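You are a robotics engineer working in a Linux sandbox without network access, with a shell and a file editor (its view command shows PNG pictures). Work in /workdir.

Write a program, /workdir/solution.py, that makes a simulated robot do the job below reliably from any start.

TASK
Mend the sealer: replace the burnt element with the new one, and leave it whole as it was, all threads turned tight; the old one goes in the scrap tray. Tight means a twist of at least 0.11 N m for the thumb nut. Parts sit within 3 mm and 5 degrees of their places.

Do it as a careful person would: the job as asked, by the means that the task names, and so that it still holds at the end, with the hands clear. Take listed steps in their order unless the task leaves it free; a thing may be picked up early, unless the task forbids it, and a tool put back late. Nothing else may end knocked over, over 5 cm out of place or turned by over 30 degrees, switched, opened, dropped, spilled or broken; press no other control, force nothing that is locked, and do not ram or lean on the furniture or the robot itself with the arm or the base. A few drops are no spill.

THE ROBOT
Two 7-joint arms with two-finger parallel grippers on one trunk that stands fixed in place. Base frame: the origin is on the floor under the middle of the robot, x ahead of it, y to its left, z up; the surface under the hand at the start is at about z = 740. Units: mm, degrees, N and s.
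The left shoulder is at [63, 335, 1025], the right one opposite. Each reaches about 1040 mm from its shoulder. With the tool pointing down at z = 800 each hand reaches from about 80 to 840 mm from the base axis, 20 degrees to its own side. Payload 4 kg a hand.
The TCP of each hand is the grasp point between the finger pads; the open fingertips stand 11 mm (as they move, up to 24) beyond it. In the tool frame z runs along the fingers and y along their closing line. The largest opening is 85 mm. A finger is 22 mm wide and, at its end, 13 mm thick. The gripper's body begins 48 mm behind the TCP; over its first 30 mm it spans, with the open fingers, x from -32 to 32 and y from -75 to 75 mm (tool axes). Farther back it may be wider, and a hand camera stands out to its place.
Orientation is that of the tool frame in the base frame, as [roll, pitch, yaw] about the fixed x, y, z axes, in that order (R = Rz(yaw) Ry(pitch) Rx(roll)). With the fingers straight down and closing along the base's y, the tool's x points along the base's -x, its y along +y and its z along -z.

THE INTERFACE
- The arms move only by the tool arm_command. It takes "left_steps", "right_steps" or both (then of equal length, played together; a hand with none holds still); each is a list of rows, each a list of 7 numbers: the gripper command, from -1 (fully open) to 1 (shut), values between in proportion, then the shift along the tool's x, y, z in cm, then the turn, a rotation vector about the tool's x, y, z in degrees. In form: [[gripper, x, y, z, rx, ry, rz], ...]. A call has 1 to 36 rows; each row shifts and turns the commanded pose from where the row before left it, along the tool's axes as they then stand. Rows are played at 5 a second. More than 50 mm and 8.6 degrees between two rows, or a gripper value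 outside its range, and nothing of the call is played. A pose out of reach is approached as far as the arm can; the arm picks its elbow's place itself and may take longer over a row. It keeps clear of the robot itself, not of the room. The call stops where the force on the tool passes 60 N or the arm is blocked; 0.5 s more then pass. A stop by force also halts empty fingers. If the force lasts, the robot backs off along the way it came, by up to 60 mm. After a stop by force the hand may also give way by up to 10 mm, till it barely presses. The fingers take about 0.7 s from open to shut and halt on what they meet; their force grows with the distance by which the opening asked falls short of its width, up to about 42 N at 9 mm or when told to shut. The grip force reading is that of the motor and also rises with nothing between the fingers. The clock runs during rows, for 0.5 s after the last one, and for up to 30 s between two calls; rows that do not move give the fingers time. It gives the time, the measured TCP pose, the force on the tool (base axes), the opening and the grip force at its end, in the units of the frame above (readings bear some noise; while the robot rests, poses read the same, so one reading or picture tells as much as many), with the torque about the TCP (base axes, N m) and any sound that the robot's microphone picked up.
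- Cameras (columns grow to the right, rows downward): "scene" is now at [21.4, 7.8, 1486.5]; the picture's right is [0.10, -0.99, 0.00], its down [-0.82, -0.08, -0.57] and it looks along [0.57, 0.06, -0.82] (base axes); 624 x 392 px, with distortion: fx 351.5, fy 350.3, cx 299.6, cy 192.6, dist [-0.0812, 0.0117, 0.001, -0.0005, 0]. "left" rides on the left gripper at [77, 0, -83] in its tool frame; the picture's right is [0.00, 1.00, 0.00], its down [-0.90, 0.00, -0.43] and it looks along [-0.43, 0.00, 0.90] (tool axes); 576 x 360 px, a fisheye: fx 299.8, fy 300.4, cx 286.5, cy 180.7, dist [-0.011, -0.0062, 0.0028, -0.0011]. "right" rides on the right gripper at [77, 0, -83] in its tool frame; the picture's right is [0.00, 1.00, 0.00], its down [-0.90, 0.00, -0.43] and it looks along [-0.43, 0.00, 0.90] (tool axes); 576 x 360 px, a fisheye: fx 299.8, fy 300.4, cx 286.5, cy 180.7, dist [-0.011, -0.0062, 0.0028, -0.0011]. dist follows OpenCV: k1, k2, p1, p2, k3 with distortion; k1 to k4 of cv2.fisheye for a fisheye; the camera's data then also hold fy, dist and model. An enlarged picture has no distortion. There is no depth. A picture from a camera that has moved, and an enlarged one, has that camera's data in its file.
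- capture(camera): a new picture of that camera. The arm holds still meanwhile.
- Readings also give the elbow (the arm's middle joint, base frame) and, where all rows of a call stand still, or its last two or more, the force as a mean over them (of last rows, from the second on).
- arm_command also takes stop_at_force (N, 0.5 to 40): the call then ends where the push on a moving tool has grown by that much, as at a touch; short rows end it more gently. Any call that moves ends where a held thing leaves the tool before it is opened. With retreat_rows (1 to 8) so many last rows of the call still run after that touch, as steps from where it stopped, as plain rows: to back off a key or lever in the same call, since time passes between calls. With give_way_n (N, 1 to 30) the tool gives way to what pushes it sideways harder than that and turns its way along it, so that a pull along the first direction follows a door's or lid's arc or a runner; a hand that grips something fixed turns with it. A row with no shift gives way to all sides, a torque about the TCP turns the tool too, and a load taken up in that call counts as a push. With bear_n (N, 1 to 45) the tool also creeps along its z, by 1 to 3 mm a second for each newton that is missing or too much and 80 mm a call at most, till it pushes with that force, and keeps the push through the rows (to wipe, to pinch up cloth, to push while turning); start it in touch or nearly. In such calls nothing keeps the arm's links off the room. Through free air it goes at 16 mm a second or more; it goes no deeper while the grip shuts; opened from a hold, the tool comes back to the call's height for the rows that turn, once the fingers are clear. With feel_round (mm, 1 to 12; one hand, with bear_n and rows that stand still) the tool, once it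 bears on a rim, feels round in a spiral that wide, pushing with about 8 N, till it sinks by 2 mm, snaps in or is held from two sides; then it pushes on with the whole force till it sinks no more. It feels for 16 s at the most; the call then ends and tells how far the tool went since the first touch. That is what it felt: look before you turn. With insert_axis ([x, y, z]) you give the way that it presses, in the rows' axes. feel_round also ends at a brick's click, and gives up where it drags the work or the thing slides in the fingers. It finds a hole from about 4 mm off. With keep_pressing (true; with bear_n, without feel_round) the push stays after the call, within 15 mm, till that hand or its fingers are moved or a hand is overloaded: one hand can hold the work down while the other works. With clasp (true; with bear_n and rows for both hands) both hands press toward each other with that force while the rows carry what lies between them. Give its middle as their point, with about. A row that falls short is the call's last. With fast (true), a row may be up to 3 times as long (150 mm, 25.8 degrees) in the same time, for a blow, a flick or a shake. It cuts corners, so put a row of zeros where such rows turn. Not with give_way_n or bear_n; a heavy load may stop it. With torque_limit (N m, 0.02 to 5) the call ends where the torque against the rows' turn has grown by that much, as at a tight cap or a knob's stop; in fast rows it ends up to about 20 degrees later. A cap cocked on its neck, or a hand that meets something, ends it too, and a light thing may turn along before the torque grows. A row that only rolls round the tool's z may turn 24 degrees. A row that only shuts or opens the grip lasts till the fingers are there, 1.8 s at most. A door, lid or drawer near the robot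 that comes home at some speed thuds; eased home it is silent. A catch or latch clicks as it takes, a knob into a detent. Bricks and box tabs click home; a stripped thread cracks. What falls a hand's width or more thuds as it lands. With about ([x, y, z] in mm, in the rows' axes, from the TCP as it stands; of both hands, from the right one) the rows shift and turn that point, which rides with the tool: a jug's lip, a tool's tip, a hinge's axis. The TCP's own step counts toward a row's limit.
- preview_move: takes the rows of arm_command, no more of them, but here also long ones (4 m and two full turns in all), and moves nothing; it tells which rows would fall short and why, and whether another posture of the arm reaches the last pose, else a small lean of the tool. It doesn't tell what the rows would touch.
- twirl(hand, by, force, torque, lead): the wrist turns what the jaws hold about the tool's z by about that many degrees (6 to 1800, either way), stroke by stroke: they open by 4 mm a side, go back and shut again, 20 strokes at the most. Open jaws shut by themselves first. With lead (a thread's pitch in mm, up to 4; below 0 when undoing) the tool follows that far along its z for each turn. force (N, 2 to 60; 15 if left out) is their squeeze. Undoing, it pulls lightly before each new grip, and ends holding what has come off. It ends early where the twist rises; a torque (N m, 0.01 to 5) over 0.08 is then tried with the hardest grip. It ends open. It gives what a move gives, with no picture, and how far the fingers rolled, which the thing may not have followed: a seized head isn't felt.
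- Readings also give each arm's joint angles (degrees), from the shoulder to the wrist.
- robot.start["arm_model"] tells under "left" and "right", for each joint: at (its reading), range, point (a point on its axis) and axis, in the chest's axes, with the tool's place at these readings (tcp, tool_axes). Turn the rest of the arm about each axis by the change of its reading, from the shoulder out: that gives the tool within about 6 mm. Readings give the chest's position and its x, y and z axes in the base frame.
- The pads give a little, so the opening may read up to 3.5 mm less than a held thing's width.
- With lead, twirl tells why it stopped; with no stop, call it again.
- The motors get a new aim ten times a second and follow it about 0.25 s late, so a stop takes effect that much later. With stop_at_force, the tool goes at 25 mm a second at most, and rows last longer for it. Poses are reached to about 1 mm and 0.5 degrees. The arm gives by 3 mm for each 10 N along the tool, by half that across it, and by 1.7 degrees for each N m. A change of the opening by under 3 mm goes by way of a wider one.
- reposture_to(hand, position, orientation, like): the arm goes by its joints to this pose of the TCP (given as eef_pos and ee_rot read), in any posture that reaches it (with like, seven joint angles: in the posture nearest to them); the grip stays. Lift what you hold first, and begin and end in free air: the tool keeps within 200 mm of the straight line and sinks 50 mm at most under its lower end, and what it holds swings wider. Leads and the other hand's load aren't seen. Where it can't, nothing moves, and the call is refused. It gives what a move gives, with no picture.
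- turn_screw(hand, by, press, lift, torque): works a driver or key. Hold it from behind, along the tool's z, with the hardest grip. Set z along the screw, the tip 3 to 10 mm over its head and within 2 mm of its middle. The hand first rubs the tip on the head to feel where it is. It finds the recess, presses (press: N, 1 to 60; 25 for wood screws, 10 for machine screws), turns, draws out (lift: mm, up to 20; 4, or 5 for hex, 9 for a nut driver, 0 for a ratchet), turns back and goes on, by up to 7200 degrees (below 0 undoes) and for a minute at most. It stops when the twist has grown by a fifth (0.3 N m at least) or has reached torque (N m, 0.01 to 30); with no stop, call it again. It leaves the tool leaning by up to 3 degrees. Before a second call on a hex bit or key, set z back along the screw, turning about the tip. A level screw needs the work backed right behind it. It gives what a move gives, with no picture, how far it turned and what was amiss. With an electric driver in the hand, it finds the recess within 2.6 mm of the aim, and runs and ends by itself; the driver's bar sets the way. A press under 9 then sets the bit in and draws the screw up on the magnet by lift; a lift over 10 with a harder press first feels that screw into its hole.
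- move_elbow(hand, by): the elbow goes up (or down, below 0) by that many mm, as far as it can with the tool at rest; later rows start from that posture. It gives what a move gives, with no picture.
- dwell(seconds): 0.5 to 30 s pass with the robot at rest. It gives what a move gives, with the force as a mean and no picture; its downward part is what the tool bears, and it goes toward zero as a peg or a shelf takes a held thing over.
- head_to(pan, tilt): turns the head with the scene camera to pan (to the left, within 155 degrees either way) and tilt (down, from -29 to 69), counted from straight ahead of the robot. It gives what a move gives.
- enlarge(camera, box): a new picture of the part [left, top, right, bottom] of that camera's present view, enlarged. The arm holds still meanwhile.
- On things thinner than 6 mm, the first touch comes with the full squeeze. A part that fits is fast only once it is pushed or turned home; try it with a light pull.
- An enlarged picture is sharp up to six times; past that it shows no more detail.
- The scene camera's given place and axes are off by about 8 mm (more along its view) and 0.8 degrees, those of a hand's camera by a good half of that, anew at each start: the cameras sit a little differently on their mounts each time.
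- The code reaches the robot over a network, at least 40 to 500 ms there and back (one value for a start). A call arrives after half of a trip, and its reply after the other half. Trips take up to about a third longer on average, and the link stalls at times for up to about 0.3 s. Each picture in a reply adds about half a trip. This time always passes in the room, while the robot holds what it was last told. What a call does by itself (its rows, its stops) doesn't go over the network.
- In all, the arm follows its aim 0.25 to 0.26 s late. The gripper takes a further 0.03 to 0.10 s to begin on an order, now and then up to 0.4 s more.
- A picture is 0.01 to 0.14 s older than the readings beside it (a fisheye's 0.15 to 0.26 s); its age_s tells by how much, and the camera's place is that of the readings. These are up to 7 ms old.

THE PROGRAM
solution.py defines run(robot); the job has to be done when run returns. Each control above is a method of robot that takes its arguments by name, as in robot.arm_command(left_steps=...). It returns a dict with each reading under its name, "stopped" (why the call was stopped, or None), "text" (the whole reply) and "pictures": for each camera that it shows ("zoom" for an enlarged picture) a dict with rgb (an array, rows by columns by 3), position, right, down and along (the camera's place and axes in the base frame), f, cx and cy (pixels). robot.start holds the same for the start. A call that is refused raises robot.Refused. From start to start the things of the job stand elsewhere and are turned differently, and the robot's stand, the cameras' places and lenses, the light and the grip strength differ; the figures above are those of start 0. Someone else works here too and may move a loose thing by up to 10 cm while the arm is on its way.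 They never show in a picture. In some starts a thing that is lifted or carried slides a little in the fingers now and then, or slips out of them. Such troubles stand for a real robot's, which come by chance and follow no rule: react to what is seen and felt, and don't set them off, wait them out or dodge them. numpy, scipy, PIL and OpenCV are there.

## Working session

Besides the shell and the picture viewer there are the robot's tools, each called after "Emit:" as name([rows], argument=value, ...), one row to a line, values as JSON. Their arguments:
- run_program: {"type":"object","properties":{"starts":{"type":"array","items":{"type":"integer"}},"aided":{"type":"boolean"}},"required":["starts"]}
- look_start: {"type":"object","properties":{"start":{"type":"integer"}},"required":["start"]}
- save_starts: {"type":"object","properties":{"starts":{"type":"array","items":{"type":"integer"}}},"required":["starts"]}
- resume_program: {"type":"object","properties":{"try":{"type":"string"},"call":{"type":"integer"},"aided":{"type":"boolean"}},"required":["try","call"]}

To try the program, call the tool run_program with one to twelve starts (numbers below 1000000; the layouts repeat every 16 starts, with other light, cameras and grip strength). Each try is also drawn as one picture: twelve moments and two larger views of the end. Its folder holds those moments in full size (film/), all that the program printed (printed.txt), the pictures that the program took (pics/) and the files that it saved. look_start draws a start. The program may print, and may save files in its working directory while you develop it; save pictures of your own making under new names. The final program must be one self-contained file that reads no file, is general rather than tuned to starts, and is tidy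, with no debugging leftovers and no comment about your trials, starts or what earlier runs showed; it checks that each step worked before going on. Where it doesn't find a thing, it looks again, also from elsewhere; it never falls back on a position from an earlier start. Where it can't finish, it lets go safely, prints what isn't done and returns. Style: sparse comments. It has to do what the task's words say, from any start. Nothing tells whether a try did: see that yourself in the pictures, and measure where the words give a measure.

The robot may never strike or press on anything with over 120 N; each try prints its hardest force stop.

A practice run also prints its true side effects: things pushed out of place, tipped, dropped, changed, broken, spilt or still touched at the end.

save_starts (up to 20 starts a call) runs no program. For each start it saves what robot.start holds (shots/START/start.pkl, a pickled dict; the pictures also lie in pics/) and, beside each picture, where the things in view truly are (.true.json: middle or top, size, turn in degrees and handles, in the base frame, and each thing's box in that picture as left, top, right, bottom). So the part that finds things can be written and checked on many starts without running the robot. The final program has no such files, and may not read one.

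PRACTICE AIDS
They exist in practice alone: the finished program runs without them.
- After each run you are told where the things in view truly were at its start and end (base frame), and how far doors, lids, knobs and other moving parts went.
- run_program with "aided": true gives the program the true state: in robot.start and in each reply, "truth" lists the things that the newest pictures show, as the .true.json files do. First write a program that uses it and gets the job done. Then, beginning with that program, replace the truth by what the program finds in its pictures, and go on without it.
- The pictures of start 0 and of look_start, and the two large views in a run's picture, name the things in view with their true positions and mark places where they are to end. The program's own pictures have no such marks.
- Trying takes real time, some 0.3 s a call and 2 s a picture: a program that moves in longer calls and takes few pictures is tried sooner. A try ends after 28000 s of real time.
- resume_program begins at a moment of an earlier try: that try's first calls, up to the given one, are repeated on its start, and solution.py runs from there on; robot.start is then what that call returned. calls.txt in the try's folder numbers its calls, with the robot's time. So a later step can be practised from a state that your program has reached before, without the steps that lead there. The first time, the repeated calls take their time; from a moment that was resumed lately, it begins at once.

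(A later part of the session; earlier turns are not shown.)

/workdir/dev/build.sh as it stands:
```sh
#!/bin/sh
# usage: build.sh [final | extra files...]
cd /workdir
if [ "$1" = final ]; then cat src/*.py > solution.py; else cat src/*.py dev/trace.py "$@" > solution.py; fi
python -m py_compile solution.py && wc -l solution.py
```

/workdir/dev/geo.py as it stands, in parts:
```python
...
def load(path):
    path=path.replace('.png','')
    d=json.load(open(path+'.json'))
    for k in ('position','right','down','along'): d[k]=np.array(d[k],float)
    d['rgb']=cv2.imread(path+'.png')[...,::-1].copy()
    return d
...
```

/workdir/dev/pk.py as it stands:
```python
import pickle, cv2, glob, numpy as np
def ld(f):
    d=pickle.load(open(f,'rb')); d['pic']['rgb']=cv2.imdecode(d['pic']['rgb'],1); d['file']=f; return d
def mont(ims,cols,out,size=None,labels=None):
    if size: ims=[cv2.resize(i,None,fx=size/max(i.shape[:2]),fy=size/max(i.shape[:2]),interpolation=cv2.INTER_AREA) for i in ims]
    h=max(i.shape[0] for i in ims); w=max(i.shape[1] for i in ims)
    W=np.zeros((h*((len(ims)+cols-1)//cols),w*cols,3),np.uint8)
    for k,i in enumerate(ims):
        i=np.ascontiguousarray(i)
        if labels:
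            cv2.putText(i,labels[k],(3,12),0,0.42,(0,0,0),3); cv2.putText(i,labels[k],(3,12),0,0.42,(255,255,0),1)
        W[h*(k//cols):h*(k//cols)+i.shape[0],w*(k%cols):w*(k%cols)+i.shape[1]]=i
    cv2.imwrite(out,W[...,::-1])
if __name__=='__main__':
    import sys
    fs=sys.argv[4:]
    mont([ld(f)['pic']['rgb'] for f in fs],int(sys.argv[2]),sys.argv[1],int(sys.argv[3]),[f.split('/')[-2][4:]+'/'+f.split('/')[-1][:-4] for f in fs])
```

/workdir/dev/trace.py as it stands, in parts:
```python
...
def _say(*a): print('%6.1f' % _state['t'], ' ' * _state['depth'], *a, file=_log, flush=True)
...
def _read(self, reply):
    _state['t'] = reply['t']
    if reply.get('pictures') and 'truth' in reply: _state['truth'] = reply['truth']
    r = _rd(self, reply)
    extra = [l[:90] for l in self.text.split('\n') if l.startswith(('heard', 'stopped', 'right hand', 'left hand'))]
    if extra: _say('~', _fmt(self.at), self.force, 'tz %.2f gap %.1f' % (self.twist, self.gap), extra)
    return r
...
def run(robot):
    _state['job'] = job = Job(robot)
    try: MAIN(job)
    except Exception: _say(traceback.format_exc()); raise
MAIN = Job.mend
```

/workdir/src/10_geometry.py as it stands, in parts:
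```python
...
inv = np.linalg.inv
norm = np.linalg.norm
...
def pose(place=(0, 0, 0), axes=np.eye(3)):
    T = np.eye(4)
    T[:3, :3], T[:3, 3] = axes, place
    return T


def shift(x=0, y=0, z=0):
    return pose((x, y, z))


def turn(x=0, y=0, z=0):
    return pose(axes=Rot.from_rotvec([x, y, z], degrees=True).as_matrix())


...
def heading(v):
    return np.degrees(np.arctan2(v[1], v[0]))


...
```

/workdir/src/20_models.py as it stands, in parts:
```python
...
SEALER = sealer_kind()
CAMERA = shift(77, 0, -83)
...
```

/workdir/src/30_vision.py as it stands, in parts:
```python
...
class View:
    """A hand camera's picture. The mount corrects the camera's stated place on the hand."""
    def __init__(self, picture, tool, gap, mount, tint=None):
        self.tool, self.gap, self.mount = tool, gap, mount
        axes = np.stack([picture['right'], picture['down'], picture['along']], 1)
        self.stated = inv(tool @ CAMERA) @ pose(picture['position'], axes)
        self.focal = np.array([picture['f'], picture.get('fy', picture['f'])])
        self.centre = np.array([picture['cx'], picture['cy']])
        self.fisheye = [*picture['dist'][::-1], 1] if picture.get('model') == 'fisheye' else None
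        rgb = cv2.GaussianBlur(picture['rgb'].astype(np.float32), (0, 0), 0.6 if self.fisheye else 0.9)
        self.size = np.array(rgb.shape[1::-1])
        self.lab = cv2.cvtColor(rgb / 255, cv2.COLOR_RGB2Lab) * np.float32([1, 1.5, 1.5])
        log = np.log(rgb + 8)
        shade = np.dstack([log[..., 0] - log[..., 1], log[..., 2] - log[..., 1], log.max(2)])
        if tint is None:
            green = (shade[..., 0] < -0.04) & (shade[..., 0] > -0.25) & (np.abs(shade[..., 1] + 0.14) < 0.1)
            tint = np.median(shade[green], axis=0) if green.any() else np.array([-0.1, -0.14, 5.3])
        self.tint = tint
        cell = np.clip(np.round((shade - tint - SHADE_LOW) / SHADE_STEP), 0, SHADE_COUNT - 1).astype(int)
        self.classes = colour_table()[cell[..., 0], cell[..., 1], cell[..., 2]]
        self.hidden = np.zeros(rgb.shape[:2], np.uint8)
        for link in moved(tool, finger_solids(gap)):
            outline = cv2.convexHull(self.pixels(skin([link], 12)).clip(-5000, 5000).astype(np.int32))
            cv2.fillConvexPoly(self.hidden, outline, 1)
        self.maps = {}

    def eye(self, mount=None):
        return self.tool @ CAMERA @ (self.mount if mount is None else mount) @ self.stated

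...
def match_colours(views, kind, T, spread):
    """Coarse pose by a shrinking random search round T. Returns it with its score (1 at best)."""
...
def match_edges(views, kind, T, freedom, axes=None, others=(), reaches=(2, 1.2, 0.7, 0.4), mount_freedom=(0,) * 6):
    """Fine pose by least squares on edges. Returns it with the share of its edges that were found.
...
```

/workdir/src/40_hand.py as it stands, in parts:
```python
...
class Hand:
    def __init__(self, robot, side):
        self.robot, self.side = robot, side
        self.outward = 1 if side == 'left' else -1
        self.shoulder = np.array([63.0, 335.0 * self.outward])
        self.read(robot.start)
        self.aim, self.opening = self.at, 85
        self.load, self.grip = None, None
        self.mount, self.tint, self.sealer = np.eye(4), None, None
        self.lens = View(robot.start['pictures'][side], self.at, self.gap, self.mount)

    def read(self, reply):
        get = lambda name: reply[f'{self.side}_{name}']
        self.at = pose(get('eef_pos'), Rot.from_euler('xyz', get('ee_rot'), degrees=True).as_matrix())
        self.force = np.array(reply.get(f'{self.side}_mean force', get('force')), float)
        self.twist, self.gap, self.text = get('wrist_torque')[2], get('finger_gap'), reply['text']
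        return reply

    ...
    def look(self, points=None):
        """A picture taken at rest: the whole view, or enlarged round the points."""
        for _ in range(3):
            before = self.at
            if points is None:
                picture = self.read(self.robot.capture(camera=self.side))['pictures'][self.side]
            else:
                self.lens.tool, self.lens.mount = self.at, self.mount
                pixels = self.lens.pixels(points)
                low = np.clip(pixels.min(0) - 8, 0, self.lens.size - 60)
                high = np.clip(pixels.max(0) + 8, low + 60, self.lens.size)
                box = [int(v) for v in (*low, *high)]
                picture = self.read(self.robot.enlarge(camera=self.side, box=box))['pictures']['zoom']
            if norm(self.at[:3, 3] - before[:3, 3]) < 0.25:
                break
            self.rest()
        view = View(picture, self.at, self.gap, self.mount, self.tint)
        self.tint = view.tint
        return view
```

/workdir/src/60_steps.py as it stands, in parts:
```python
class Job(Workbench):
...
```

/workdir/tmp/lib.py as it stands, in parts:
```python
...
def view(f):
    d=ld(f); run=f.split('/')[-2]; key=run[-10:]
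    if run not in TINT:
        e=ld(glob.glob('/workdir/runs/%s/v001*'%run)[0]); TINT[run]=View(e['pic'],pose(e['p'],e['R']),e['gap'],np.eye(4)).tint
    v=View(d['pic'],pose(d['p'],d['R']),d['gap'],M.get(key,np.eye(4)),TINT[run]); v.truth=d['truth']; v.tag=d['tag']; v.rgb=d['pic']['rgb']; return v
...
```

```bash
cd /workdir; cat runs/011_start5/calls.txt; grep -n "capture\|enlarge" -B6 -A14 runs/010_start5/solution.py | head -80; grep -n "mean" runs/010_start5/solution.py | head; python - <<'E'
import pickle
s=pickle.load(open('/workdir/shots/5/start.pkl','rb'))
print({k:v for k,v in s['pictures']['right'].items() if k!='rgb'}); print(s['right_eef_pos'],s['right_ee_rot'])
import glob
d=pickle.load(open('/workdir/runs/008_start0/v007_clip_on.pkl','rb'))
print(d.keys()); 
for k,v in d.items():
    if k!='truth': print(k,{a:b for a,b in v.items() if a not in('rgb',)} if isinstance(v,dict) else str(v)[:300])
E
```

```text
1 5.2 s arm_command
2 6.5 s arm_command
3 6.7 s capture
69-        extra=[l[:60] for l in s.r['text'].split('\n') if not l.startswith(('left','right_','t:','chest','head','right joints'))]
70-        print(tag, 't', s.r['t'], s.p, s.r[s.side+'_ee_rot'], 'F', s.f, 'Tz', s.tq[2], 'gap', s.gap, 'gf', s.r[s.side+'_grip_force'], 'j7',s.r[s.side+'_joint angles'][6], extra)
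71-    def view(s):
72-        A=s.R@s.mR; return dict(s.cam,position=s.p+s.R@s.mp,right=A[:,0],down=A[:,1],along=A[:,2])
73-    def zoom(s,P,tag,margin=25):
74-        uv=project(s.view(),P); lo=np.maximum(uv.min(0)-margin,0); hi=np.minimum(uv.max(0)+margin,[576,360])
75:        return s.log(s.robot.enlarge(camera=s.side,box=[int(v) for v in (*lo,*hi)]),'zoom',tag)
76:    def shot(s,tag): return s.log(s.robot.capture(camera=s.side),s.side,tag)
77-    def log(s,r,key,tag):
78-        import pickle
79-        s.n=getattr(s,'n',0)+1; s.truth=r.get('truth')
80-        pic=dict(r['pictures'][key]); pic['rgb']=cv2.imencode('.png',pic['rgb'])[1]
81-        pickle.dump(dict(pic=pic,p=s.p,R=s.R,gap=s.gap,truth=s.truth,tag=tag),open('v%03d_%s.pkl'%(s.n,tag),'wb'))
82-        return r['pictures'][key]
83-
84-def run(robot):
85-    np.set_printoptions(precision=2,suppress=True,linewidth=200)
86-    L, R = Arm(robot,'left'), Arm(robot,'right'); log=open('log.txt','w'); P=lambda *a:print(*a,file=log,flush=True)
87-    C=np.array([t for t in robot.start['truth'] if t['name']=='burnt element'][0]['centre'])*[1,1,0]; V=lambda x,y,z: C+[x,y,z]
88-    L.go([150,560,1150],80)
89-    R.go([400,-100,1100],0)
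90-    for rows in ([[-1,-10,0,0,0,0,0]],[[-1,-30,0,0,0,0,0],[-1,-60,0,0,0,0,0]],[[-1,0,0,0,0,0,90]],[[-1,0,0,0,0,0,-170],[-1,0,0,0,0,0,-100]],[[-1,35,0,10,0,0,0]]):
{'position': array([ 355.4, -157.2, 1204.6]), 'right': array([1.e-03, 1.e+00, 7.e-04]), 'down': array([ 0.9033, -0.0012,  0.4291]), 'along': array([ 4.291e-01,  1.000e-04, -9.033e-01]), 'f': 299.8, 'cx': 286.5, 'cy': 180.7, 'fy': 300.4, 'dist': array([-0.011 , -0.0062,  0.0028, -0.0011]), 'model': 'fisheye', 'age_s': 0.231}
[432.4, -156.5, 1120.9] [-180.0, 0.0, -180.0]
dict_keys(['pic', 'p', 'R', 'gap', 'truth', 'tag'])
pic {'position': array([484.1, -60.1, 954.4]), 'right': array([ 2.e-03,  1.e+00, -2.e-04]), 'down': array([ 0.9017, -0.0018,  0.4322]), 'along': array([ 0.4322, -0.001 , -0.9017]), 'f': 2127.5, 'cx': 284.0, 'cy': 220.3, 'age_s': 0.213}
p [559.8 -60.5 870.1]
R [[-9.99996954e-01  1.74532837e-03  1.74532571e-03]
 [ 1.74532571e-03  9.99998477e-01 -3.04617110e-06]
 [-1.74532837e-03  1.22464447e-16 -9.99998477e-01]]
gap 34.3
tag clip_on
```

```bash
cd /workdir; python - <<'E'
import pickle,glob,numpy as np
np.set_printoptions(precision=2,suppress=True)
for f in sorted(glob.glob('runs/008_start0/v*.pkl'))[:24]:
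    d=pickle.load(open(f,'rb')); print(f[-22:], d['R'].T@(d['pic']['position']-d['p']))
for n in range(6):
    s=pickle.load(open(f'/workdir/shots/{n}/start.pkl','rb'))
    from scipy.spatial.transform import Rotation as R
    print(n,R.from_euler('xyz',s['right_ee_rot'],degrees=True).as_matrix().T@(s['pictures']['right']['position']-s['right_eef_pos']))
E
grep -n "mean" -r runs/00[5-9]*/printed.txt runs/010*/log.txt | head -5;  grep -rn "mean" runs/00[5-9]*/solution.py | head -5
```

```text
8_start0/v001_over.pkl [ 76.25   0.3  -83.87]
8_start0/v002_cal0.pkl [ 75.8   0.2 -84.1]
8_start0/v003_cal1.pkl [ 76.66   0.71 -84.16]
8_start0/v004_cal2.pkl [ 77.92   0.19 -83.79]
8_start0/v005_cal3.pkl [ 76.8   -1.37 -83.9 ]
8_start0/v006_cal4.pkl [ 76.5    1.46 -84.11]
tart0/v007_clip_on.pkl [ 75.55   0.27 -84.43]
rt0/v008_grip_clip.pkl [ 76.05  -0.07 -84.03]
rt0/v009_held_clip.pkl [ 76.2   -0.06 -83.93]
rt0/v010_held_clip.pkl [ 75.75   0.02 -84.23]
t0/v011_clip_table.pkl [ 76.15   0.23 -84.13]
tart0/v012_clip_on.pkl [ 76.25  -0.17 -84.17]
rt0/v013_grip_clip.pkl [ 75.75  -0.16 -84.17]
rt0/v014_held_clip.pkl [ 76.25  -0.06 -84.03]
rt0/v015_held_clip.pkl [ 76.15  -0.09 -84.03]
t0/v016_clip_table.pkl [ 75.75   0.13 -83.83]
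art0/v017_cover_on.pkl [ 76.75  -0.69 -84.24]
t0/v018_grip_cover.pkl [ 77.05  -1.03 -84.27]
t0/v019_held_cover.pkl [ 76.95  -0.93 -84.07]
t0/v020_held_cover.pkl [ 76.9   -0.93 -84.23]
_start0/v021_over2.pkl [ 76.8   -0.73 -84.1 ]
start0/v022_nut_on.pkl [ 77.4   -0.86 -84.2 ]
art0/v023_grip_nut.pkl [ 77.37  -0.25 -84.23]
art0/v024_held_nut.pkl [ 77.49  -0.84 -84.27]
0 [ 76.1  -0.1 -84.3]
1 [ 76.5   0.3 -83.8]
2 [ 76.4  -1.  -84.1]
3 [ 77.5  -0.6 -83.9]
4 [ 77.4   1.  -84. ]
5 [ 77.   -0.7 -83.7]
runs/007_start2/printed.txt:83:left_mean force: [-0.07, -0.1, -0.1]
runs/007_start2/printed.txt:92:right_mean force: [-0.05, -0.21, 0.42]
runs/007_start7/printed.txt:88:left_mean force: [0.18, -0.05, 0.12]
runs/007_start7/printed.txt:97:right_mean force: [-0.07, 0.14, 0.27]
runs/010_start5/log.txt:16:left_mean force: [0.3, 0.15, 0.04]
```

```bash
cd /workdir; cat tmp/lib.py; ls tmp; cat > tmp/t3.py <<'E'
exec(open('/workdir/tmp/lib.py').read())
np.set_printoptions(precision=2,suppress=True)
for r in sorted(glob.glob('/workdir/runs/008_start*')):
    fs=sorted(glob.glob(r+'/v00[2-6]*.pkl'))
    tr=pickle.load(open(glob.glob(r+'/v001*')[0],'rb'))['truth']
    C=np.array([t for t in tr if t['name']=='burnt element'][0]['centre'])*[1,1,0]+[0,0,740]
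    for mode in (0,1):
        views=[view(f) for f in fs]
        if mode==0:
            A=np.vstack([np.c_[np.eye(3),v.tool[:3,:3]] for v in views]); b=np.ravel([v.tool[:3,:3]@v.stated[:3,3] for v in views])
            fit=np.linalg.lstsq(A,b,rcond=None)[0]; print(r[-8:],'bias base',fit[:3],'tool',fit[3:])
        else:
            for v in views: v.stated[:3,3]=0
        poses=[]
        for v in views:
            T=match_colours([v],SEALER,shift(*C),(10,10,8,0,0,2))[0]
            poses.append(match_edges([v],SEALER,T,(5,5,5,1,1,2),reaches=(4,3,2,1,.5))[0])
        A=np.vstack([np.c_[np.eye(3), -v.tool[:3, :3]] for v in views] + [np.c_[np.zeros((3, 3)), 0.1 * np.eye(3)]])
        fit = np.linalg.lstsq(A, np.r_[np.ravel([T[:3, 3] for T in poses]), 0, 0, 0], rcond=None)[0]
        for v in views: v.mount = shift(*fit[3:])
        T = shift(*fit[:3]) @ turn(z=heading(sum(T[:3, 0] for T in poses)))
        T,q=match_edges(views, SEALER, T, (5, 5, 5, 0, 0, 2), reaches=(4, 3, 2, 1.2, 0.7, 0.4, 0.4),mount_freedom=(4, 4, 4, 0.6, 0.6, 0.6))
        print('   ',mode,T[:3,3]-C,round(heading(T[:3,0]),2),round(q,2))
E
python tmp/t3.py
```

```text
import sys,glob,pickle,time; sys.path.insert(0,'/workdir/dev')
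for f in sorted(glob.glob('/workdir/src/[123]*.py')): exec(open(f).read())
from pk import ld,mont
np.set_printoptions(precision=2,suppress=True,linewidth=200)
M={k[-10:]:v for k,v in pickle.load(open('/workdir/tmp/mounts.pkl','rb')).items()}; TINT={}
def view(f):
    d=ld(f); run=f.split('/')[-2]; key=run[-10:]
    if run not in TINT:
        e=ld(glob.glob('/workdir/runs/%s/v001*'%run)[0]); TINT[run]=View(e['pic'],pose(e['p'],e['R']),e['gap'],np.eye(4)).tint
    v=View(d['pic'],pose(d['p'],d['R']),d['gap'],M.get(key,np.eye(4)),TINT[run]); v.truth=d['truth']; v.tag=d['tag']; v.rgb=d['pic']['rgb']; return v
def centre(run):
    t=ld(glob.glob(run+'/v001*')[0])['truth']; return np.array([x for x in t if x['name']=='burnt element'][0]['centre'])*[1,1,0]+[0,0,740]
PAL=np.array([(90,160,90),(0,120,200),(230,0,0),(255,130,0),(240,180,150),(255,255,0),(0,0,0),(110,50,20),(255,255,255)],np.uint8)
def cls(v): return (PAL[v.classes]*(1-.6*v.hidden[...,None])+60*v.hidden[...,None]).astype(np.uint8)
def draw(v,kind,T,k=1.,im=None):
    im=cv2.resize(v.rgb if im is None else im,None,fx=k,fy=k,interpolation=cv2.INTER_CUBIC)
    if kind.edges is None: P=apply(T,kind.probes[0][0])
    else: E=moved_edges(T,kind.edges); P=E[v.visible(E,moved(T,kind.solids)),:3]
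    for u in (v.pixels(P)+.5)*k-.5: cv2.circle(im,tuple((u*16).round().astype(int)),14,(255,0,255),-1,cv2.LINE_AA,4)
    return im
a.png
b.png
lib.py
mounts.pkl
t1.py
t2.py
v0.py
v1.py
v2.py
v3.py
v4.py
v5.py
8_start0 bias base [ 1.09 -0.09  1.24] tool [-0.28  0.06  0.2 ]
    0 [ 2.63  0.83 -0.36] -0.15 0.33
    1 [ 1.47  1.86 -1.82] 0.87 0.3
8_start1 bias base [0.6  0.26 0.8 ] tool [-0.26  0.02  0.  ]
    0 [-0.14  1.95 -6.07] 2.12 0.27
    1 [-0.51  1.68 -1.29] 2.45 0.23
_start12 bias base [0.83 0.32 1.2 ] tool [-0.02  0.06 -0.02]
    0 [1.25 0.52 1.4 ] 0.32 0.58
    1 [0.77 0.47 1.02] 0.28 0.47
_start14 bias base [0.43 0.89 1.4 ] tool [-0.08  0.18  0.14]
    0 [ 0.48  0.97 -0.04] 0.38 0.6
    1 [ 0.25 -0.1  -0.67] 0.06 0.68
8_start3 bias base [-0.49 -0.71  0.83] tool [-0.12  0.06 -0.11]
    0 [-0.65 -0.66  0.3 ] -0.17 0.64
    1 [-0.24 -0.01 -0.6 ] -0.2 0.68
8_start4 bias base [-0.54  0.7   0.84] tool [-0.07  0.02 -0.28]
    0 [-0.26  0.84  0.64] 0.4 0.55
    1 [ 0.15 -0.18  1.38] -0.12 0.63
8_start6 bias base [0.99 0.16 1.52] tool [-0.12 -0.02  0.24]
    0 [1.17 0.28 0.04] -0.29 0.18
    1 [ 0.3   0.12 -1.72] -0.52 0.18
8_start9 bias base [ 0.31 -0.83  1.43] tool [-0.08 -0.02  0.62]
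    0 [ 0.46 -1.16  0.71] -0.05 0.68
    1 [ 0.18 -0.4  -0.74] -0.12 0.68
```

```bash
cd /workdir; python - <<'E'
p='src/30_vision.py'; s=open(p).read()
s=s.replace("self.stated = inv(tool @ CAMERA) @ pose(picture['position'], axes)","self.stated = pose(axes=tool[:3, :3].T @ axes)")
open(p,'w').write(s)
p='src/40_hand.py'; s=open(p).read()
s=s.replace("""        self.lens = View(robot.start['pictures'][side], self.at, self.gap, self.mount)
""","""        picture = robot.start['pictures'][side]
        self.lens = View(picture, self.at, self.gap, self.mount)
        self.camera_offset = picture['position'] - (self.at @ CAMERA)[:3, 3]
""")
s=s.replace("""            before = self.at
""","")
s=s.replace("self.read(self.robot.capture(camera=self.side))['pictures']","self.robot.capture(camera=self.side)['pictures']")
s=s.replace("self.read(self.robot.enlarge(camera=self.side, box=box))['pictures']","self.robot.enlarge(camera=self.side, box=box)['pictures']")
s=s.replace("""            if norm(self.at[:3, 3] - before[:3, 3]) < 0.25:
""","""            if norm(picture['position'] - self.camera_offset - (self.at @ CAMERA)[:3, 3]) < 0.5:
""")
open(p,'w').write(s)
p='dev/trace.py'; s=open(p).read()
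s=s.replace("""    if reply.get('pictures') and 'truth' in reply: _state['truth'] = reply['truth']
""","")
s=s.replace("""def run(robot):
    _state['job'] = job = Job(robot)
""","""class _Spy:
    def __init__(self, robot): self._r = robot
    def __getattr__(self, name):
        f = getattr(self._r, name)
        if name not in ('capture', 'enlarge'): return f
        def g(**k):
            r = f(**k); _state['truth'] = r.get('truth'); h = _state['job'].hand
            d = norm(list(r['pictures'].values())[0]['position'] - h.camera_offset - (h.at @ CAMERA)[:3, 3])
            if d > 0.35: _say('drift %.2f' % d)
            return r
        return g
def run(robot):
    _state['job'] = job = Job(_Spy(robot))
""")
s=s.replace("except Exception: _say(traceback.format_exc()); raise","except Exception as e: _say(traceback.format_exc()); print('CRASH', repr(e))")
open(p,'w').write(s)
E
dev/build.sh
```

```text
1490 solution.py
```

Emit:
run_program(starts=[5,0], aided=true)

```text
start 5: the program ran to its end; ended at 2050 s after 1259 calls; force stops 0; side effects: none; picture: runs/012_start5/film.png
truly, at the start (base frame, mm): new element middle [435.0, 225.0, 756.0], turned -90.0 degrees; element cover middle [622.0, 40.0, 805.0], turned -90.0 degrees; thumb nut middle [634.0, 144.0, 818.0], turned -90.0 degrees; cover clip middle [609.0, 90.0, 810.0], turned -90.0 degrees; thumb nut middle [634.0, -64.0, 818.0], turned -90.0 degrees; cover clip middle [609.0, -10.0, 810.0], turned -90.0 degrees; burnt element middle [634.0, 40.0, 808.0], turned -90.0 degrees; scrap tray top [435.0, -105.0, 744.0], turned -90.0 degrees; scrap tray middle [435.0, -105.0, 752.0], turned -90.0 degrees; chopstick bundle middle [524.0, -358.0, 752.0], turned -89.0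 degrees
truly, at the end (base frame, mm): new element middle [635.0, 40.0, 808.0], turned -90.0 degrees; element cover middle [623.0, 39.0, 805.0], turned -90.0 degrees; thumb nut middle [634.0, 144.0, 818.0], turned 61.0 degrees; cover clip middle [609.0, 90.0, 810.0], turned -89.0 degrees; thumb nut middle [634.0, -64.0, 818.0], turned 44.0 degrees; cover clip middle [609.0, -10.0, 810.0], turned -90.0 degrees; burnt element middle [431.0, -107.0, 746.0], turned -85.0 degrees; scrap tray top [435.0, -105.0, 744.0], turned -90.0 degrees
257 put_down no room to set the cover down
283 put_down no room to set the cover down
861 scrap the burnt element is not in the tray
940 seize the fingers missed the burnt element
The sealer is mended.

start 0: the program ran to its end; ended at 1075 s after 492 calls; force stops 0; side effects: strip burnt is still touched; strip burnt was dropped, not set down; picture: runs/012_start0/film.png
truly, at the start (base frame, mm): new element middle [385.0, 175.0, 756.0], turned -90.0 degrees; element cover middle [572.0, -10.0, 805.0], turned -90.0 degrees; thumb nut middle [584.0, 94.0, 818.0], turned -90.0 degrees; cover clip middle [559.0, 40.0, 810.0], turned -90.0 degrees; thumb nut middle [584.0, -114.0, 818.0], turned -90.0 degrees; cover clip middle [559.0, -60.0, 810.0], turned -90.0 degrees; burnt element middle [584.0, -10.0, 808.0], turned -90.0 degrees; scrap tray top [385.0, -155.0, 744.0], turned -90.0 degrees; scrap tray middle [385.0, -155.0, 752.0], turned -90.0 degrees
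truly, at the end (base frame, mm): new element middle [385.0, 175.0, 756.0], turned -90.0 degrees; element cover middle [523.0, -271.0, 747.0], turned -90.0 degrees; thumb nut middle [476.0, 91.0, 747.0], turned -22.0 degrees; cover clip middle [476.0, 40.0, 749.0], turned -118.0 degrees; thumb nut middle [486.0, -120.0, 747.0], turned -156.0 degrees; cover clip middle [472.0, -60.0, 749.0], turned -90.0 degrees; burnt element middle [107.0, -70.0, 142.0], turned -96.0 degrees; scrap tray top [385.0, -155.0, 744.0], turned -90.0 degrees; hardboard flange middle [425.0, 490.0, 761.0], turned -90.0 degrees
436 put_down the thumb nut slipped out
726 scrap the burnt element is not in the tray
823 scrap the burnt element slipped out
876 seize the fingers met something near the burnt element
931 seize the fingers met something near the burnt element
962 seize the fingers met something near the burnt element
995 seize the fingers met something near the burnt element
1030 seize the fingers met something near the burnt element
1061 seize the fingers met something near the burnt element
Stopped: the fingers met something near the burnt element. Not done: put the burnt element in the tray; lay in the new element; tighten a nut; tighten a nut; put on the cover; press on a clip; press on a clip; check the sealer.
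```

View /workdir/runs/012_start5/film.png

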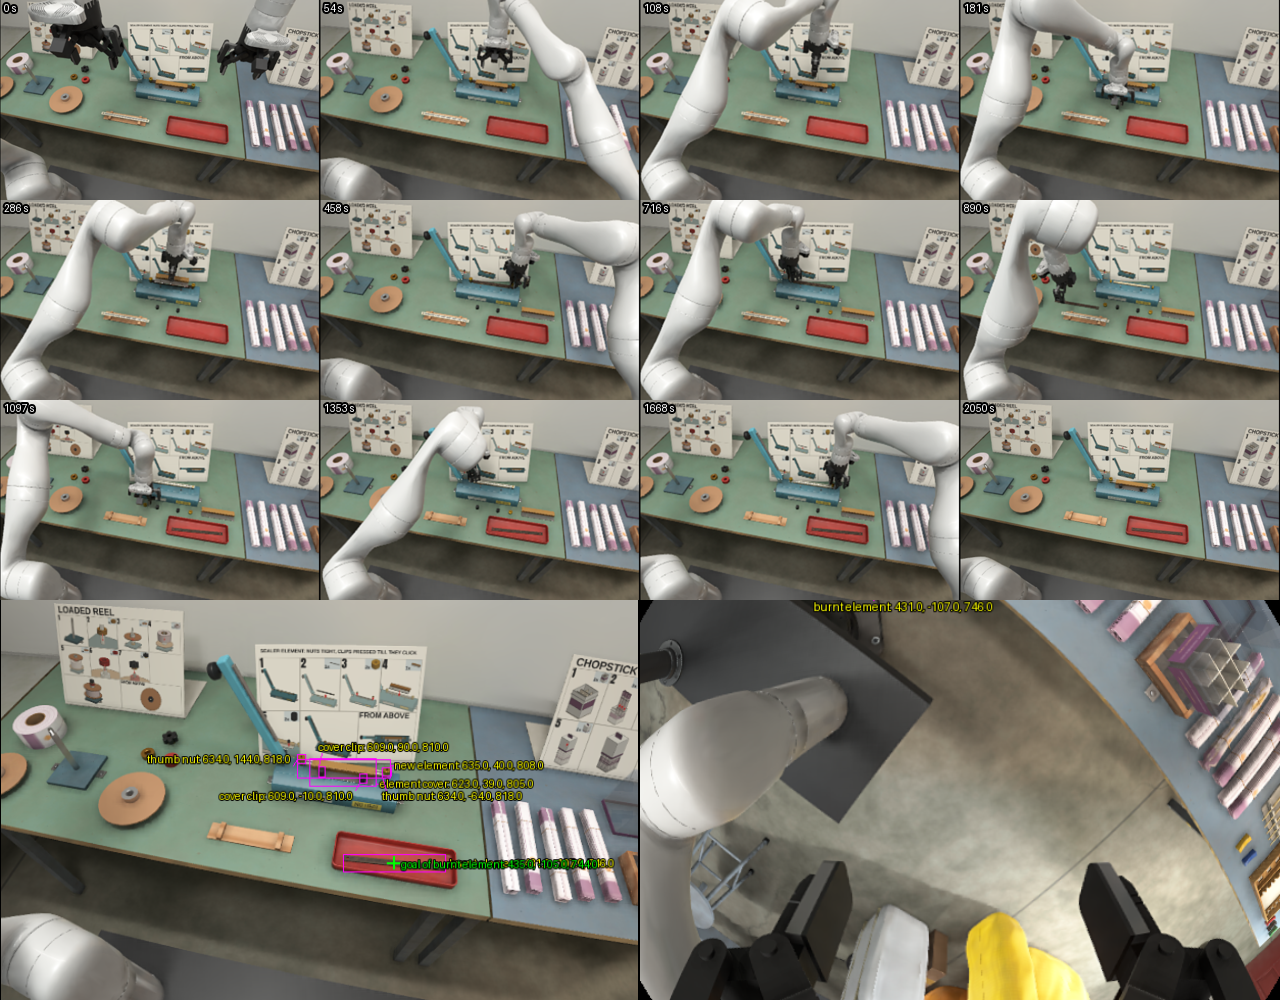

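```bash
cd /workdir; wc -l runs/012_start5/log.txt; cut -c1-190 runs/012_start5/log.txt | head -230
```

```text
531 runs/012_start5/log.txt
   0.0  find_sealer  R
   6.2   drift 0.73
   7.9   drift 0.35
   7.9  calibrate  R
  16.3   drift 0.53
  18.1   drift 0.51
  19.6   drift 0.51
  21.2   fit (<0.2 3.4 4.2 y-3.0 z0.2@-108> 0.68) 
  31.8   drift 0.48
  31.8   fit (<-1.7 -1.1 4.6 y-3.0 z0.8@-36> 0.74) 
  37.1   drift 0.60
  38.7   drift 0.61
  40.3   drift 0.61
  41.9   fit (<2.5 -3.8 5.0 y-3.0 z0.1@148> 0.70) 
  47.0   drift 0.46
  47.0   fit (<6.8 1.0 5.1 y-3.0 z0.6@167> 0.70) 
  47.0   unreachable <9.1 -0.0 193.3 y0.0 z168.0@-180>
  47.0   unreachable <9.1 -0.0 193.3 y0.0 z168.0@-180>
  47.0   unreachable <9.1 -0.0 193.3 y0.0 z168.0@-180>
  47.0   unreachable <6.3 -10.5 193.3 y-30.0 z168.0@150>
  47.0   unreachable <6.3 -10.5 193.3 y-30.0 z168.0@150>
  47.0   unreachable <6.3 -10.5 193.3 y-30.0 z168.0@150>
  54.1   drift 0.63
  55.7   drift 0.48
  55.7   fit (<1.6 3.7 5.3 y-3.0 z0.4@-141> 0.66) 
  55.7   fit (<2.6 -0.1 0.4 y-2.6 z0.0@0> 0.68) [-3.  -3.5  3.9  0.2  0.4 -0.4]
  55.7  change_hands  R
  70.9  calibrate  L
  74.6   drift 1.60
  76.2   drift 1.70
  77.8   drift 1.64
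  79.4   fit (<9.7 -3.2 -9.0 y-2.3 z0.7@-140> 0.70) 
  89.6   drift 4.57
  91.2   drift 4.56
  92.7   drift 4.56
  94.3   fit (<-0.6 -9.6 -8.2 y-2.2 z0.8@124> 0.74) 
  99.0   drift 3.93
 100.5   drift 4.10
 102.1   drift 4.09
 103.7   fit (<-2.6 3.1 -10.4 y-2.3 z0.5@48> 0.72) 
 108.4   drift 5.22
 109.9   drift 5.31
 111.6   drift 5.31
 113.1   fit (<6.3 9.3 -7.9 y-2.3 z0.5@-110> 0.73) 
 117.8   drift 1.70
 119.4   drift 1.80
 121.0   drift 1.80
 122.6   fit (<12.6 -3.4 -5.9 y-2.2 z0.2@-92> 0.69) 
 122.6   fit (<2.5 -0.1 0.6 y-2.4 z0.0@0> 0.70) [ 6.8  4.8 -9.2  0.2  0.4  0.2]
 122.6  survey  L
 126.9   drift 0.49
 126.9  survey  -> .
 126.9  inspect element <-199.1 187.7 8.7 y0.5 z1.8@-89> L
 132.6   drift 4.85
 134.2   drift 4.99
 135.8   drift 4.99
 139.4   drift 5.01
 141.0   drift 4.95
 142.6   drift 4.95
 144.1   v15 best (<-199.3 185.3 16.7 y0.0 z4.0@3> 0.75) flat 0.71 other 0.32 true element [ 0.6 -0.1 -0.2] tilt 0
 144.1  inspect  -> <-199.3 185.3 16.7 y0.0 z4.0@3>
 144.1  park clip+50 L
 144.1   move_aside clip+50 L
 144.1    survey  L
 151.6     drift 0.43
 151.6    survey  -> .
 155.8    seize clip+50 <-25.0 50.0 88.7 y0.0 z180.0@0> L
 155.8     fit (<-24.5 50.1 70.0 y0.0 z0.0@0> 0.60) 
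 170.2    lift clip+50 L
 172.1     ~ <-24.8 50.6 110.8 y-0.1 z179.8@180> [-0.1  0.2  0.1] tz -0.03 gap 16.0 ['heard: pop']
 172.1    put_down None L
 175.3     lower <-110.3 50.0 27.9 y0.0 z179.8@-153> L
 179.1      ~ <-109.9 49.4 27.9 y-0.1 z179.8@180> [-0.1  0.5  0.8] tz 0.00 gap 16.0 ['stopped in row 9 (left hand): the force on the tool changed by as much as was asked; the c']
 179.1      let_go  L
 181.0    inspect clip+50 <-109.6 49.4 9.0 y-0.0 z0.1@-90> L
 185.5     drift 0.55
 187.1     v19 best (<-109.7 49.7 9.0 y0.0 z0.8@-2> 0.84) flat 0.84 other 0.25 true clip [-0.2 -0.6  0.6] tilt 0
 187.1    inspect  -> <-109.8 49.7 9.0 y0.1 z0.0@-180>
 187.1  park clip-50 L
 187.1   move_aside clip-50 L
 187.1    survey  L
 193.4     drift 0.56
 195.0    survey  -> .
 199.5    seize clip-50 <-25.0 -50.0 88.7 y0.0 z180.0@0> L
 199.5     drift 0.72
 201.1     drift 0.65
 202.8     drift 0.69
 204.4     fit (<-24.8 -50.1 70.0 y0.0 z0.0@0> 0.65) 
 212.9    lift clip-50 L
 214.8     ~ <-24.7 -50.3 112.0 y-0.3 z179.7@-45> [ 0.2 -0.8  0.4] tz 0.00 gap 15.8 ['heard: pop']
 214.8    put_down None L
 218.1     lower <-109.5 -50.0 28.0 y0.0 z179.8@-27> L
 222.0      ~ <-109.0 -50.0 28.0 y-0.3 z179.8@-27> [0.  0.5 0.4] tz 0.00 gap 15.8 ['stopped in row 10 (left hand): the force on the tool changed by as much as was asked; the ']
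 222.0      let_go  L
 224.4    inspect clip-50 <-109.5 -50.0 9.0 y0.0 z0.0@154> L
 226.6     drift 0.39
 228.8     drift 0.40
 228.8     v23 best (<-109.3 -49.9 9.0 y-0.0 z0.7@-11> 0.86) flat 0.84 other 0.22 true clip [-0.8  0.   0.5] tilt 0
 228.8    inspect  -> <-109.3 -49.9 9.1 y0.2 z0.0@28>
 228.8  park cover L
 228.8   move_aside cover L
 228.8    survey  L
 235.2     drift 0.38
 235.2    survey  -> .
 240.8    seize cover <-0.5 0.0 87.2 y90.0 z180.0@0> L
 240.8     drift 4.95
 242.4     drift 4.94
 244.0     drift 4.94
 245.7     fit (<-0.4 0.5 65.5 y0.0 z0.0@0> 0.77) 
 255.5    lift cover L
 257.4    put_down None L
 257.4     unreachable <-50.1 -259.6 29.3 y90.0 z179.7@-18>
 257.4     unreachable <-50.1 -259.6 29.3 y90.0 z179.7@-18>
 257.4     unreachable <-40.1 -259.6 29.3 y90.0 z179.7@-18>
 257.4     unreachable <-40.1 -259.6 29.3 y90.0 z179.7@-18>
 257.4     unreachable <-60.1 -259.6 29.3 y90.0 z179.7@-18>
 257.4     unreachable <-60.1 -259.6 29.3 y90.0 z179.7@-18>
 257.4     unreachable <-59.9 -260.4 29.3 y-90.0 z179.7@162>
 257.4     unreachable <-59.9 -260.4 29.3 y-90.0 z179.7@162>
 257.4     unreachable <-60.1 -249.6 29.3 y90.0 z179.7@-18>
 257.4     unreachable <-60.1 -249.6 29.3 y90.0 z179.7@-18>
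 257.4     unreachable <-70.1 -259.6 29.3 y90.0 z179.7@-18>
 257.4     unreachable <-70.1 -259.6 29.3 y90.0 z179.7@-18>
 257.4     unreachable <-69.9 -260.4 29.3 y-90.0 z179.7@162>
 257.4     unreachable <-69.9 -260.4 29.3 y-90.0 z179.7@162>
 257.4     unreachable <-30.1 -259.6 29.3 y90.0 z179.7@-18>
 257.4     unreachable <-30.1 -259.6 29.3 y90.0 z179.7@-18>
 257.4     unreachable <-50.4 -290.1 29.3 y-180.0 z179.7@72>
 257.4     unreachable <-50.4 -290.1 29.3 y-180.0 z179.7@72>
 257.4     unreachable <-70.1 -249.6 29.3 y90.0 z179.7@-18>
 257.4     unreachable <-70.1 -249.6 29.3 y90.0 z179.7@-18>
 257.4     unreachable <-80.1 -259.6 29.3 y90.0 z179.7@-18>
 257.4     unreachable <-80.1 -259.6 29.3 y90.0 z179.7@-18>
 257.4     unreachable <-79.9 -260.4 29.3 y-90.0 z179.7@162>
 257.4     unreachable <-79.9 -260.4 29.3 y-90.0 z179.7@162>
 257.4     unreachable <-50.1 -259.6 29.3 y90.0 z179.7@-18>
 257.4     unreachable <-50.1 -259.6 29.3 y90.0 z179.7@-18>
 257.4     unreachable <-49.9 -260.4 29.3 y-90.0 z179.7@162>
 257.4     unreachable <-49.9 -260.4 29.3 y-90.0 z179.7@162>
 257.4     unreachable <-50.1 -269.6 29.3 y90.0 z179.7@-18>
 257.4     unreachable <-50.1 -269.6 29.3 y90.0 z179.7@-18>
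 257.4     unreachable <-49.9 -270.4 29.3 y-90.0 z179.7@162>
 257.4     unreachable <-49.9 -270.4 29.3 y-90.0 z179.7@162>
 257.4     unreachable <-40.1 -269.6 29.3 y90.0 z179.7@-18>
 257.4     unreachable <-40.1 -269.6 29.3 y90.0 z179.7@-18>
 257.4     unreachable <-40.1 -259.6 29.3 y90.0 z179.7@-18>
 257.4     unreachable <-40.1 -259.6 29.3 y90.0 z179.7@-18>
 257.4     unreachable <-60.1 -269.6 29.3 y90.0 z179.7@-18>
 257.4     unreachable <-60.1 -269.6 29.3 y90.0 z179.7@-18>
 257.4     unreachable <-59.9 -270.4 29.3 y-90.0 z179.7@162>
 257.4     unreachable <-59.9 -270.4 29.3 y-90.0 z179.7@162>
 257.4     unreachable <-60.1 -259.6 29.3 y90.0 z179.7@-18>
 257.4     unreachable <-60.1 -259.6 29.3 y90.0 z179.7@-18>
 257.4     unreachable <-59.9 -260.4 29.3 y-90.0 z179.7@162>
 257.4     unreachable <-59.9 -260.4 29.3 y-90.0 z179.7@162>
 257.4     unreachable <-50.4 -280.1 29.3 y-180.0 z179.7@72>
 257.4     unreachable <-50.4 -280.1 29.3 y-180.0 z179.7@72>
 257.4     unreachable <-50.1 -249.6 29.3 y90.0 z179.7@-18>
 257.4     unreachable <-50.1 -249.6 29.3 y90.0 z179.7@-18>
 257.4     !! put_down no room to set the cover down
 257.4  recover  L
 282.6   put_down  L
 282.6    unreachable <-50.1 -259.6 29.3 y90.0 z179.7@-18>
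 282.6    unreachable <-50.1 -259.6 29.3 y90.0 z179.7@-18>
 282.6    unreachable <-40.1 -259.6 29.3 y90.0 z179.7@-18>
 282.6    unreachable <-40.1 -259.6 29.3 y90.0 z179.7@-18>
 282.6    unreachable <-60.1 -259.6 29.3 y90.0 z179.7@-18>
 282.6    unreachable <-60.1 -259.6 29.3 y90.0 z179.7@-18>
 282.6    unreachable <-59.9 -260.4 29.3 y-90.0 z179.7@162>
 282.6    unreachable <-59.9 -260.4 29.3 y-90.0 z179.7@162>
 282.6    unreachable <-60.1 -249.6 29.3 y90.0 z179.7@-18>
 282.6    unreachable <-60.1 -249.6 29.3 y90.0 z179.7@-18>
 282.6    unreachable <-70.1 -259.6 29.3 y90.0 z179.7@-18>
 282.6    unreachable <-70.1 -259.6 29.3 y90.0 z179.7@-18>
 282.6    unreachable <-69.9 -260.4 29.3 y-90.0 z179.7@162>
 282.6    unreachable <-69.9 -260.4 29.3 y-90.0 z179.7@162>
 282.6    unreachable <-30.1 -259.6 29.3 y90.0 z179.7@-18>
 282.6    unreachable <-30.1 -259.6 29.3 y90.0 z179.7@-18>
 282.6    unreachable <-50.4 -290.1 29.3 y-180.0 z179.7@72>
 282.6    unreachable <-50.4 -290.1 29.3 y-180.0 z179.7@72>
 282.6    unreachable <-70.1 -249.6 29.3 y90.0 z179.7@-18>
 282.6    unreachable <-70.1 -249.6 29.3 y90.0 z179.7@-18>
 282.6    unreachable <-80.1 -259.6 29.3 y90.0 z179.7@-18>
 282.6    unreachable <-80.1 -259.6 29.3 y90.0 z179.7@-18>
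 282.6    unreachable <-79.9 -260.4 29.3 y-90.0 z179.7@162>
 282.6    unreachable <-79.9 -260.4 29.3 y-90.0 z179.7@162>
 282.6    unreachable <-50.1 -259.6 29.3 y90.0 z179.7@-18>
 282.6    unreachable <-50.1 -259.6 29.3 y90.0 z179.7@-18>
 282.6    unreachable <-49.9 -260.4 29.3 y-90.0 z179.7@162>
 282.6    unreachable <-49.9 -260.4 29.3 y-90.0 z179.7@162>
 282.6    unreachable <-50.1 -269.6 29.3 y90.0 z179.7@-18>
 282.6    unreachable <-50.1 -269.6 29.3 y90.0 z179.7@-18>
 282.6    unreachable <-49.9 -270.4 29.3 y-90.0 z179.7@162>
 282.6    unreachable <-49.9 -270.4 29.3 y-90.0 z179.7@162>
 282.6    unreachable <-40.1 -269.6 29.3 y90.0 z179.7@-18>
 282.6    unreachable <-40.1 -269.6 29.3 y90.0 z179.7@-18>
 282.6    unreachable <-40.1 -259.6 29.3 y90.0 z179.7@-18>
 282.6    unreachable <-40.1 -259.6 29.3 y90.0 z179.7@-18>
 282.6    unreachable <-60.1 -269.6 29.3 y90.0 z179.7@-18>
 282.6    unreachable <-60.1 -269.6 29.3 y90.0 z179.7@-18>
 282.6    unreachable <-59.9 -270.4 29.3 y-90.0 z179.7@162>
 282.6    unreachable <-59.9 -270.4 29.3 y-90.0 z179.7@162>
 282.6    unreachable <-60.1 -259.6 29.3 y90.0 z179.7@-18>
 282.6    unreachable <-60.1 -259.6 29.3 y90.0 z179.7@-18>
 282.6    unreachable <-59.9 -260.4 29.3 y-90.0 z179.7@162>
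 282.6    unreachable <-59.9 -260.4 29.3 y-90.0 z179.7@162>
 282.6    unreachable <-50.4 -280.1 29.3 y-180.0 z179.7@72>
 282.6    unreachable <-50.4 -280.1 29.3 y-180.0 z179.7@72>
 282.6    unreachable <-50.1 -249.6 29.3 y90.0 z179.7@-18>
 282.6    unreachable <-50.1 -249.6 29.3 y90.0 z179.7@-18>
 282.6    !! put_down no room to set the cover down
 311.3   put_down  L
 311.3    unreachable <-60.1 -249.6 29.3 y90.0 z179.7@-18>
 311.3    unreachable <-60.1 -249.6 29.3 y90.0 z179.7@-18>
 311.3    unreachable <-50.1 -259.6 29.3 y90.0 z179.7@-18>
 311.3    unreachable <-50.1 -259.6 29.3 y90.0 z179.7@-18>
 311.3    unreachable <-40.1 -259.6 29.3 y90.0 z179.7@-18>
 311.3    unreachable <-40.1 -259.6 29.3 y90.0 z179.7@-18>
 311.3    unreachable <-60.1 -259.6 29.3 y90.0 z179.7@-18>
 311.3    unreachable <-60.1 -259.6 29.3 y90.0 z179.7@-18>
 311.3    unreachable <-59.9 -260.4 29.3 y-90.0 z179.7@162>
 311.3    unreachable <-59.9 -260.4 29.3 y-90.0 z179.7@162>
 311.3    unreachable <-70.1 -249.6 29.3 y90.0 z179.7@-18>
 311.3    unreachable <-70.1 -249.6 29.3 y90.0 z179.7@-18>
 311.3    unreachable <-70.1 -259.6 29.3 y90.0 z179.7@-18>
 311.3    unreachable <-70.1 -259.6 29.3 y90.0 z179.7@-18>
 311.3    unreachable <-69.9 -260.4 29.3 y-90.0 z179.7@162>
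 311.3    unreachable <-69.9 -260.4 29.3 y-90.0 z179.7@162>
 311.3    unreachable <-30.1 -259.6 29.3 y90.0 z179.7@-18>
 311.3    unreachable <-30.1 -259.6 29.3 y90.0 z179.7@-18>
```

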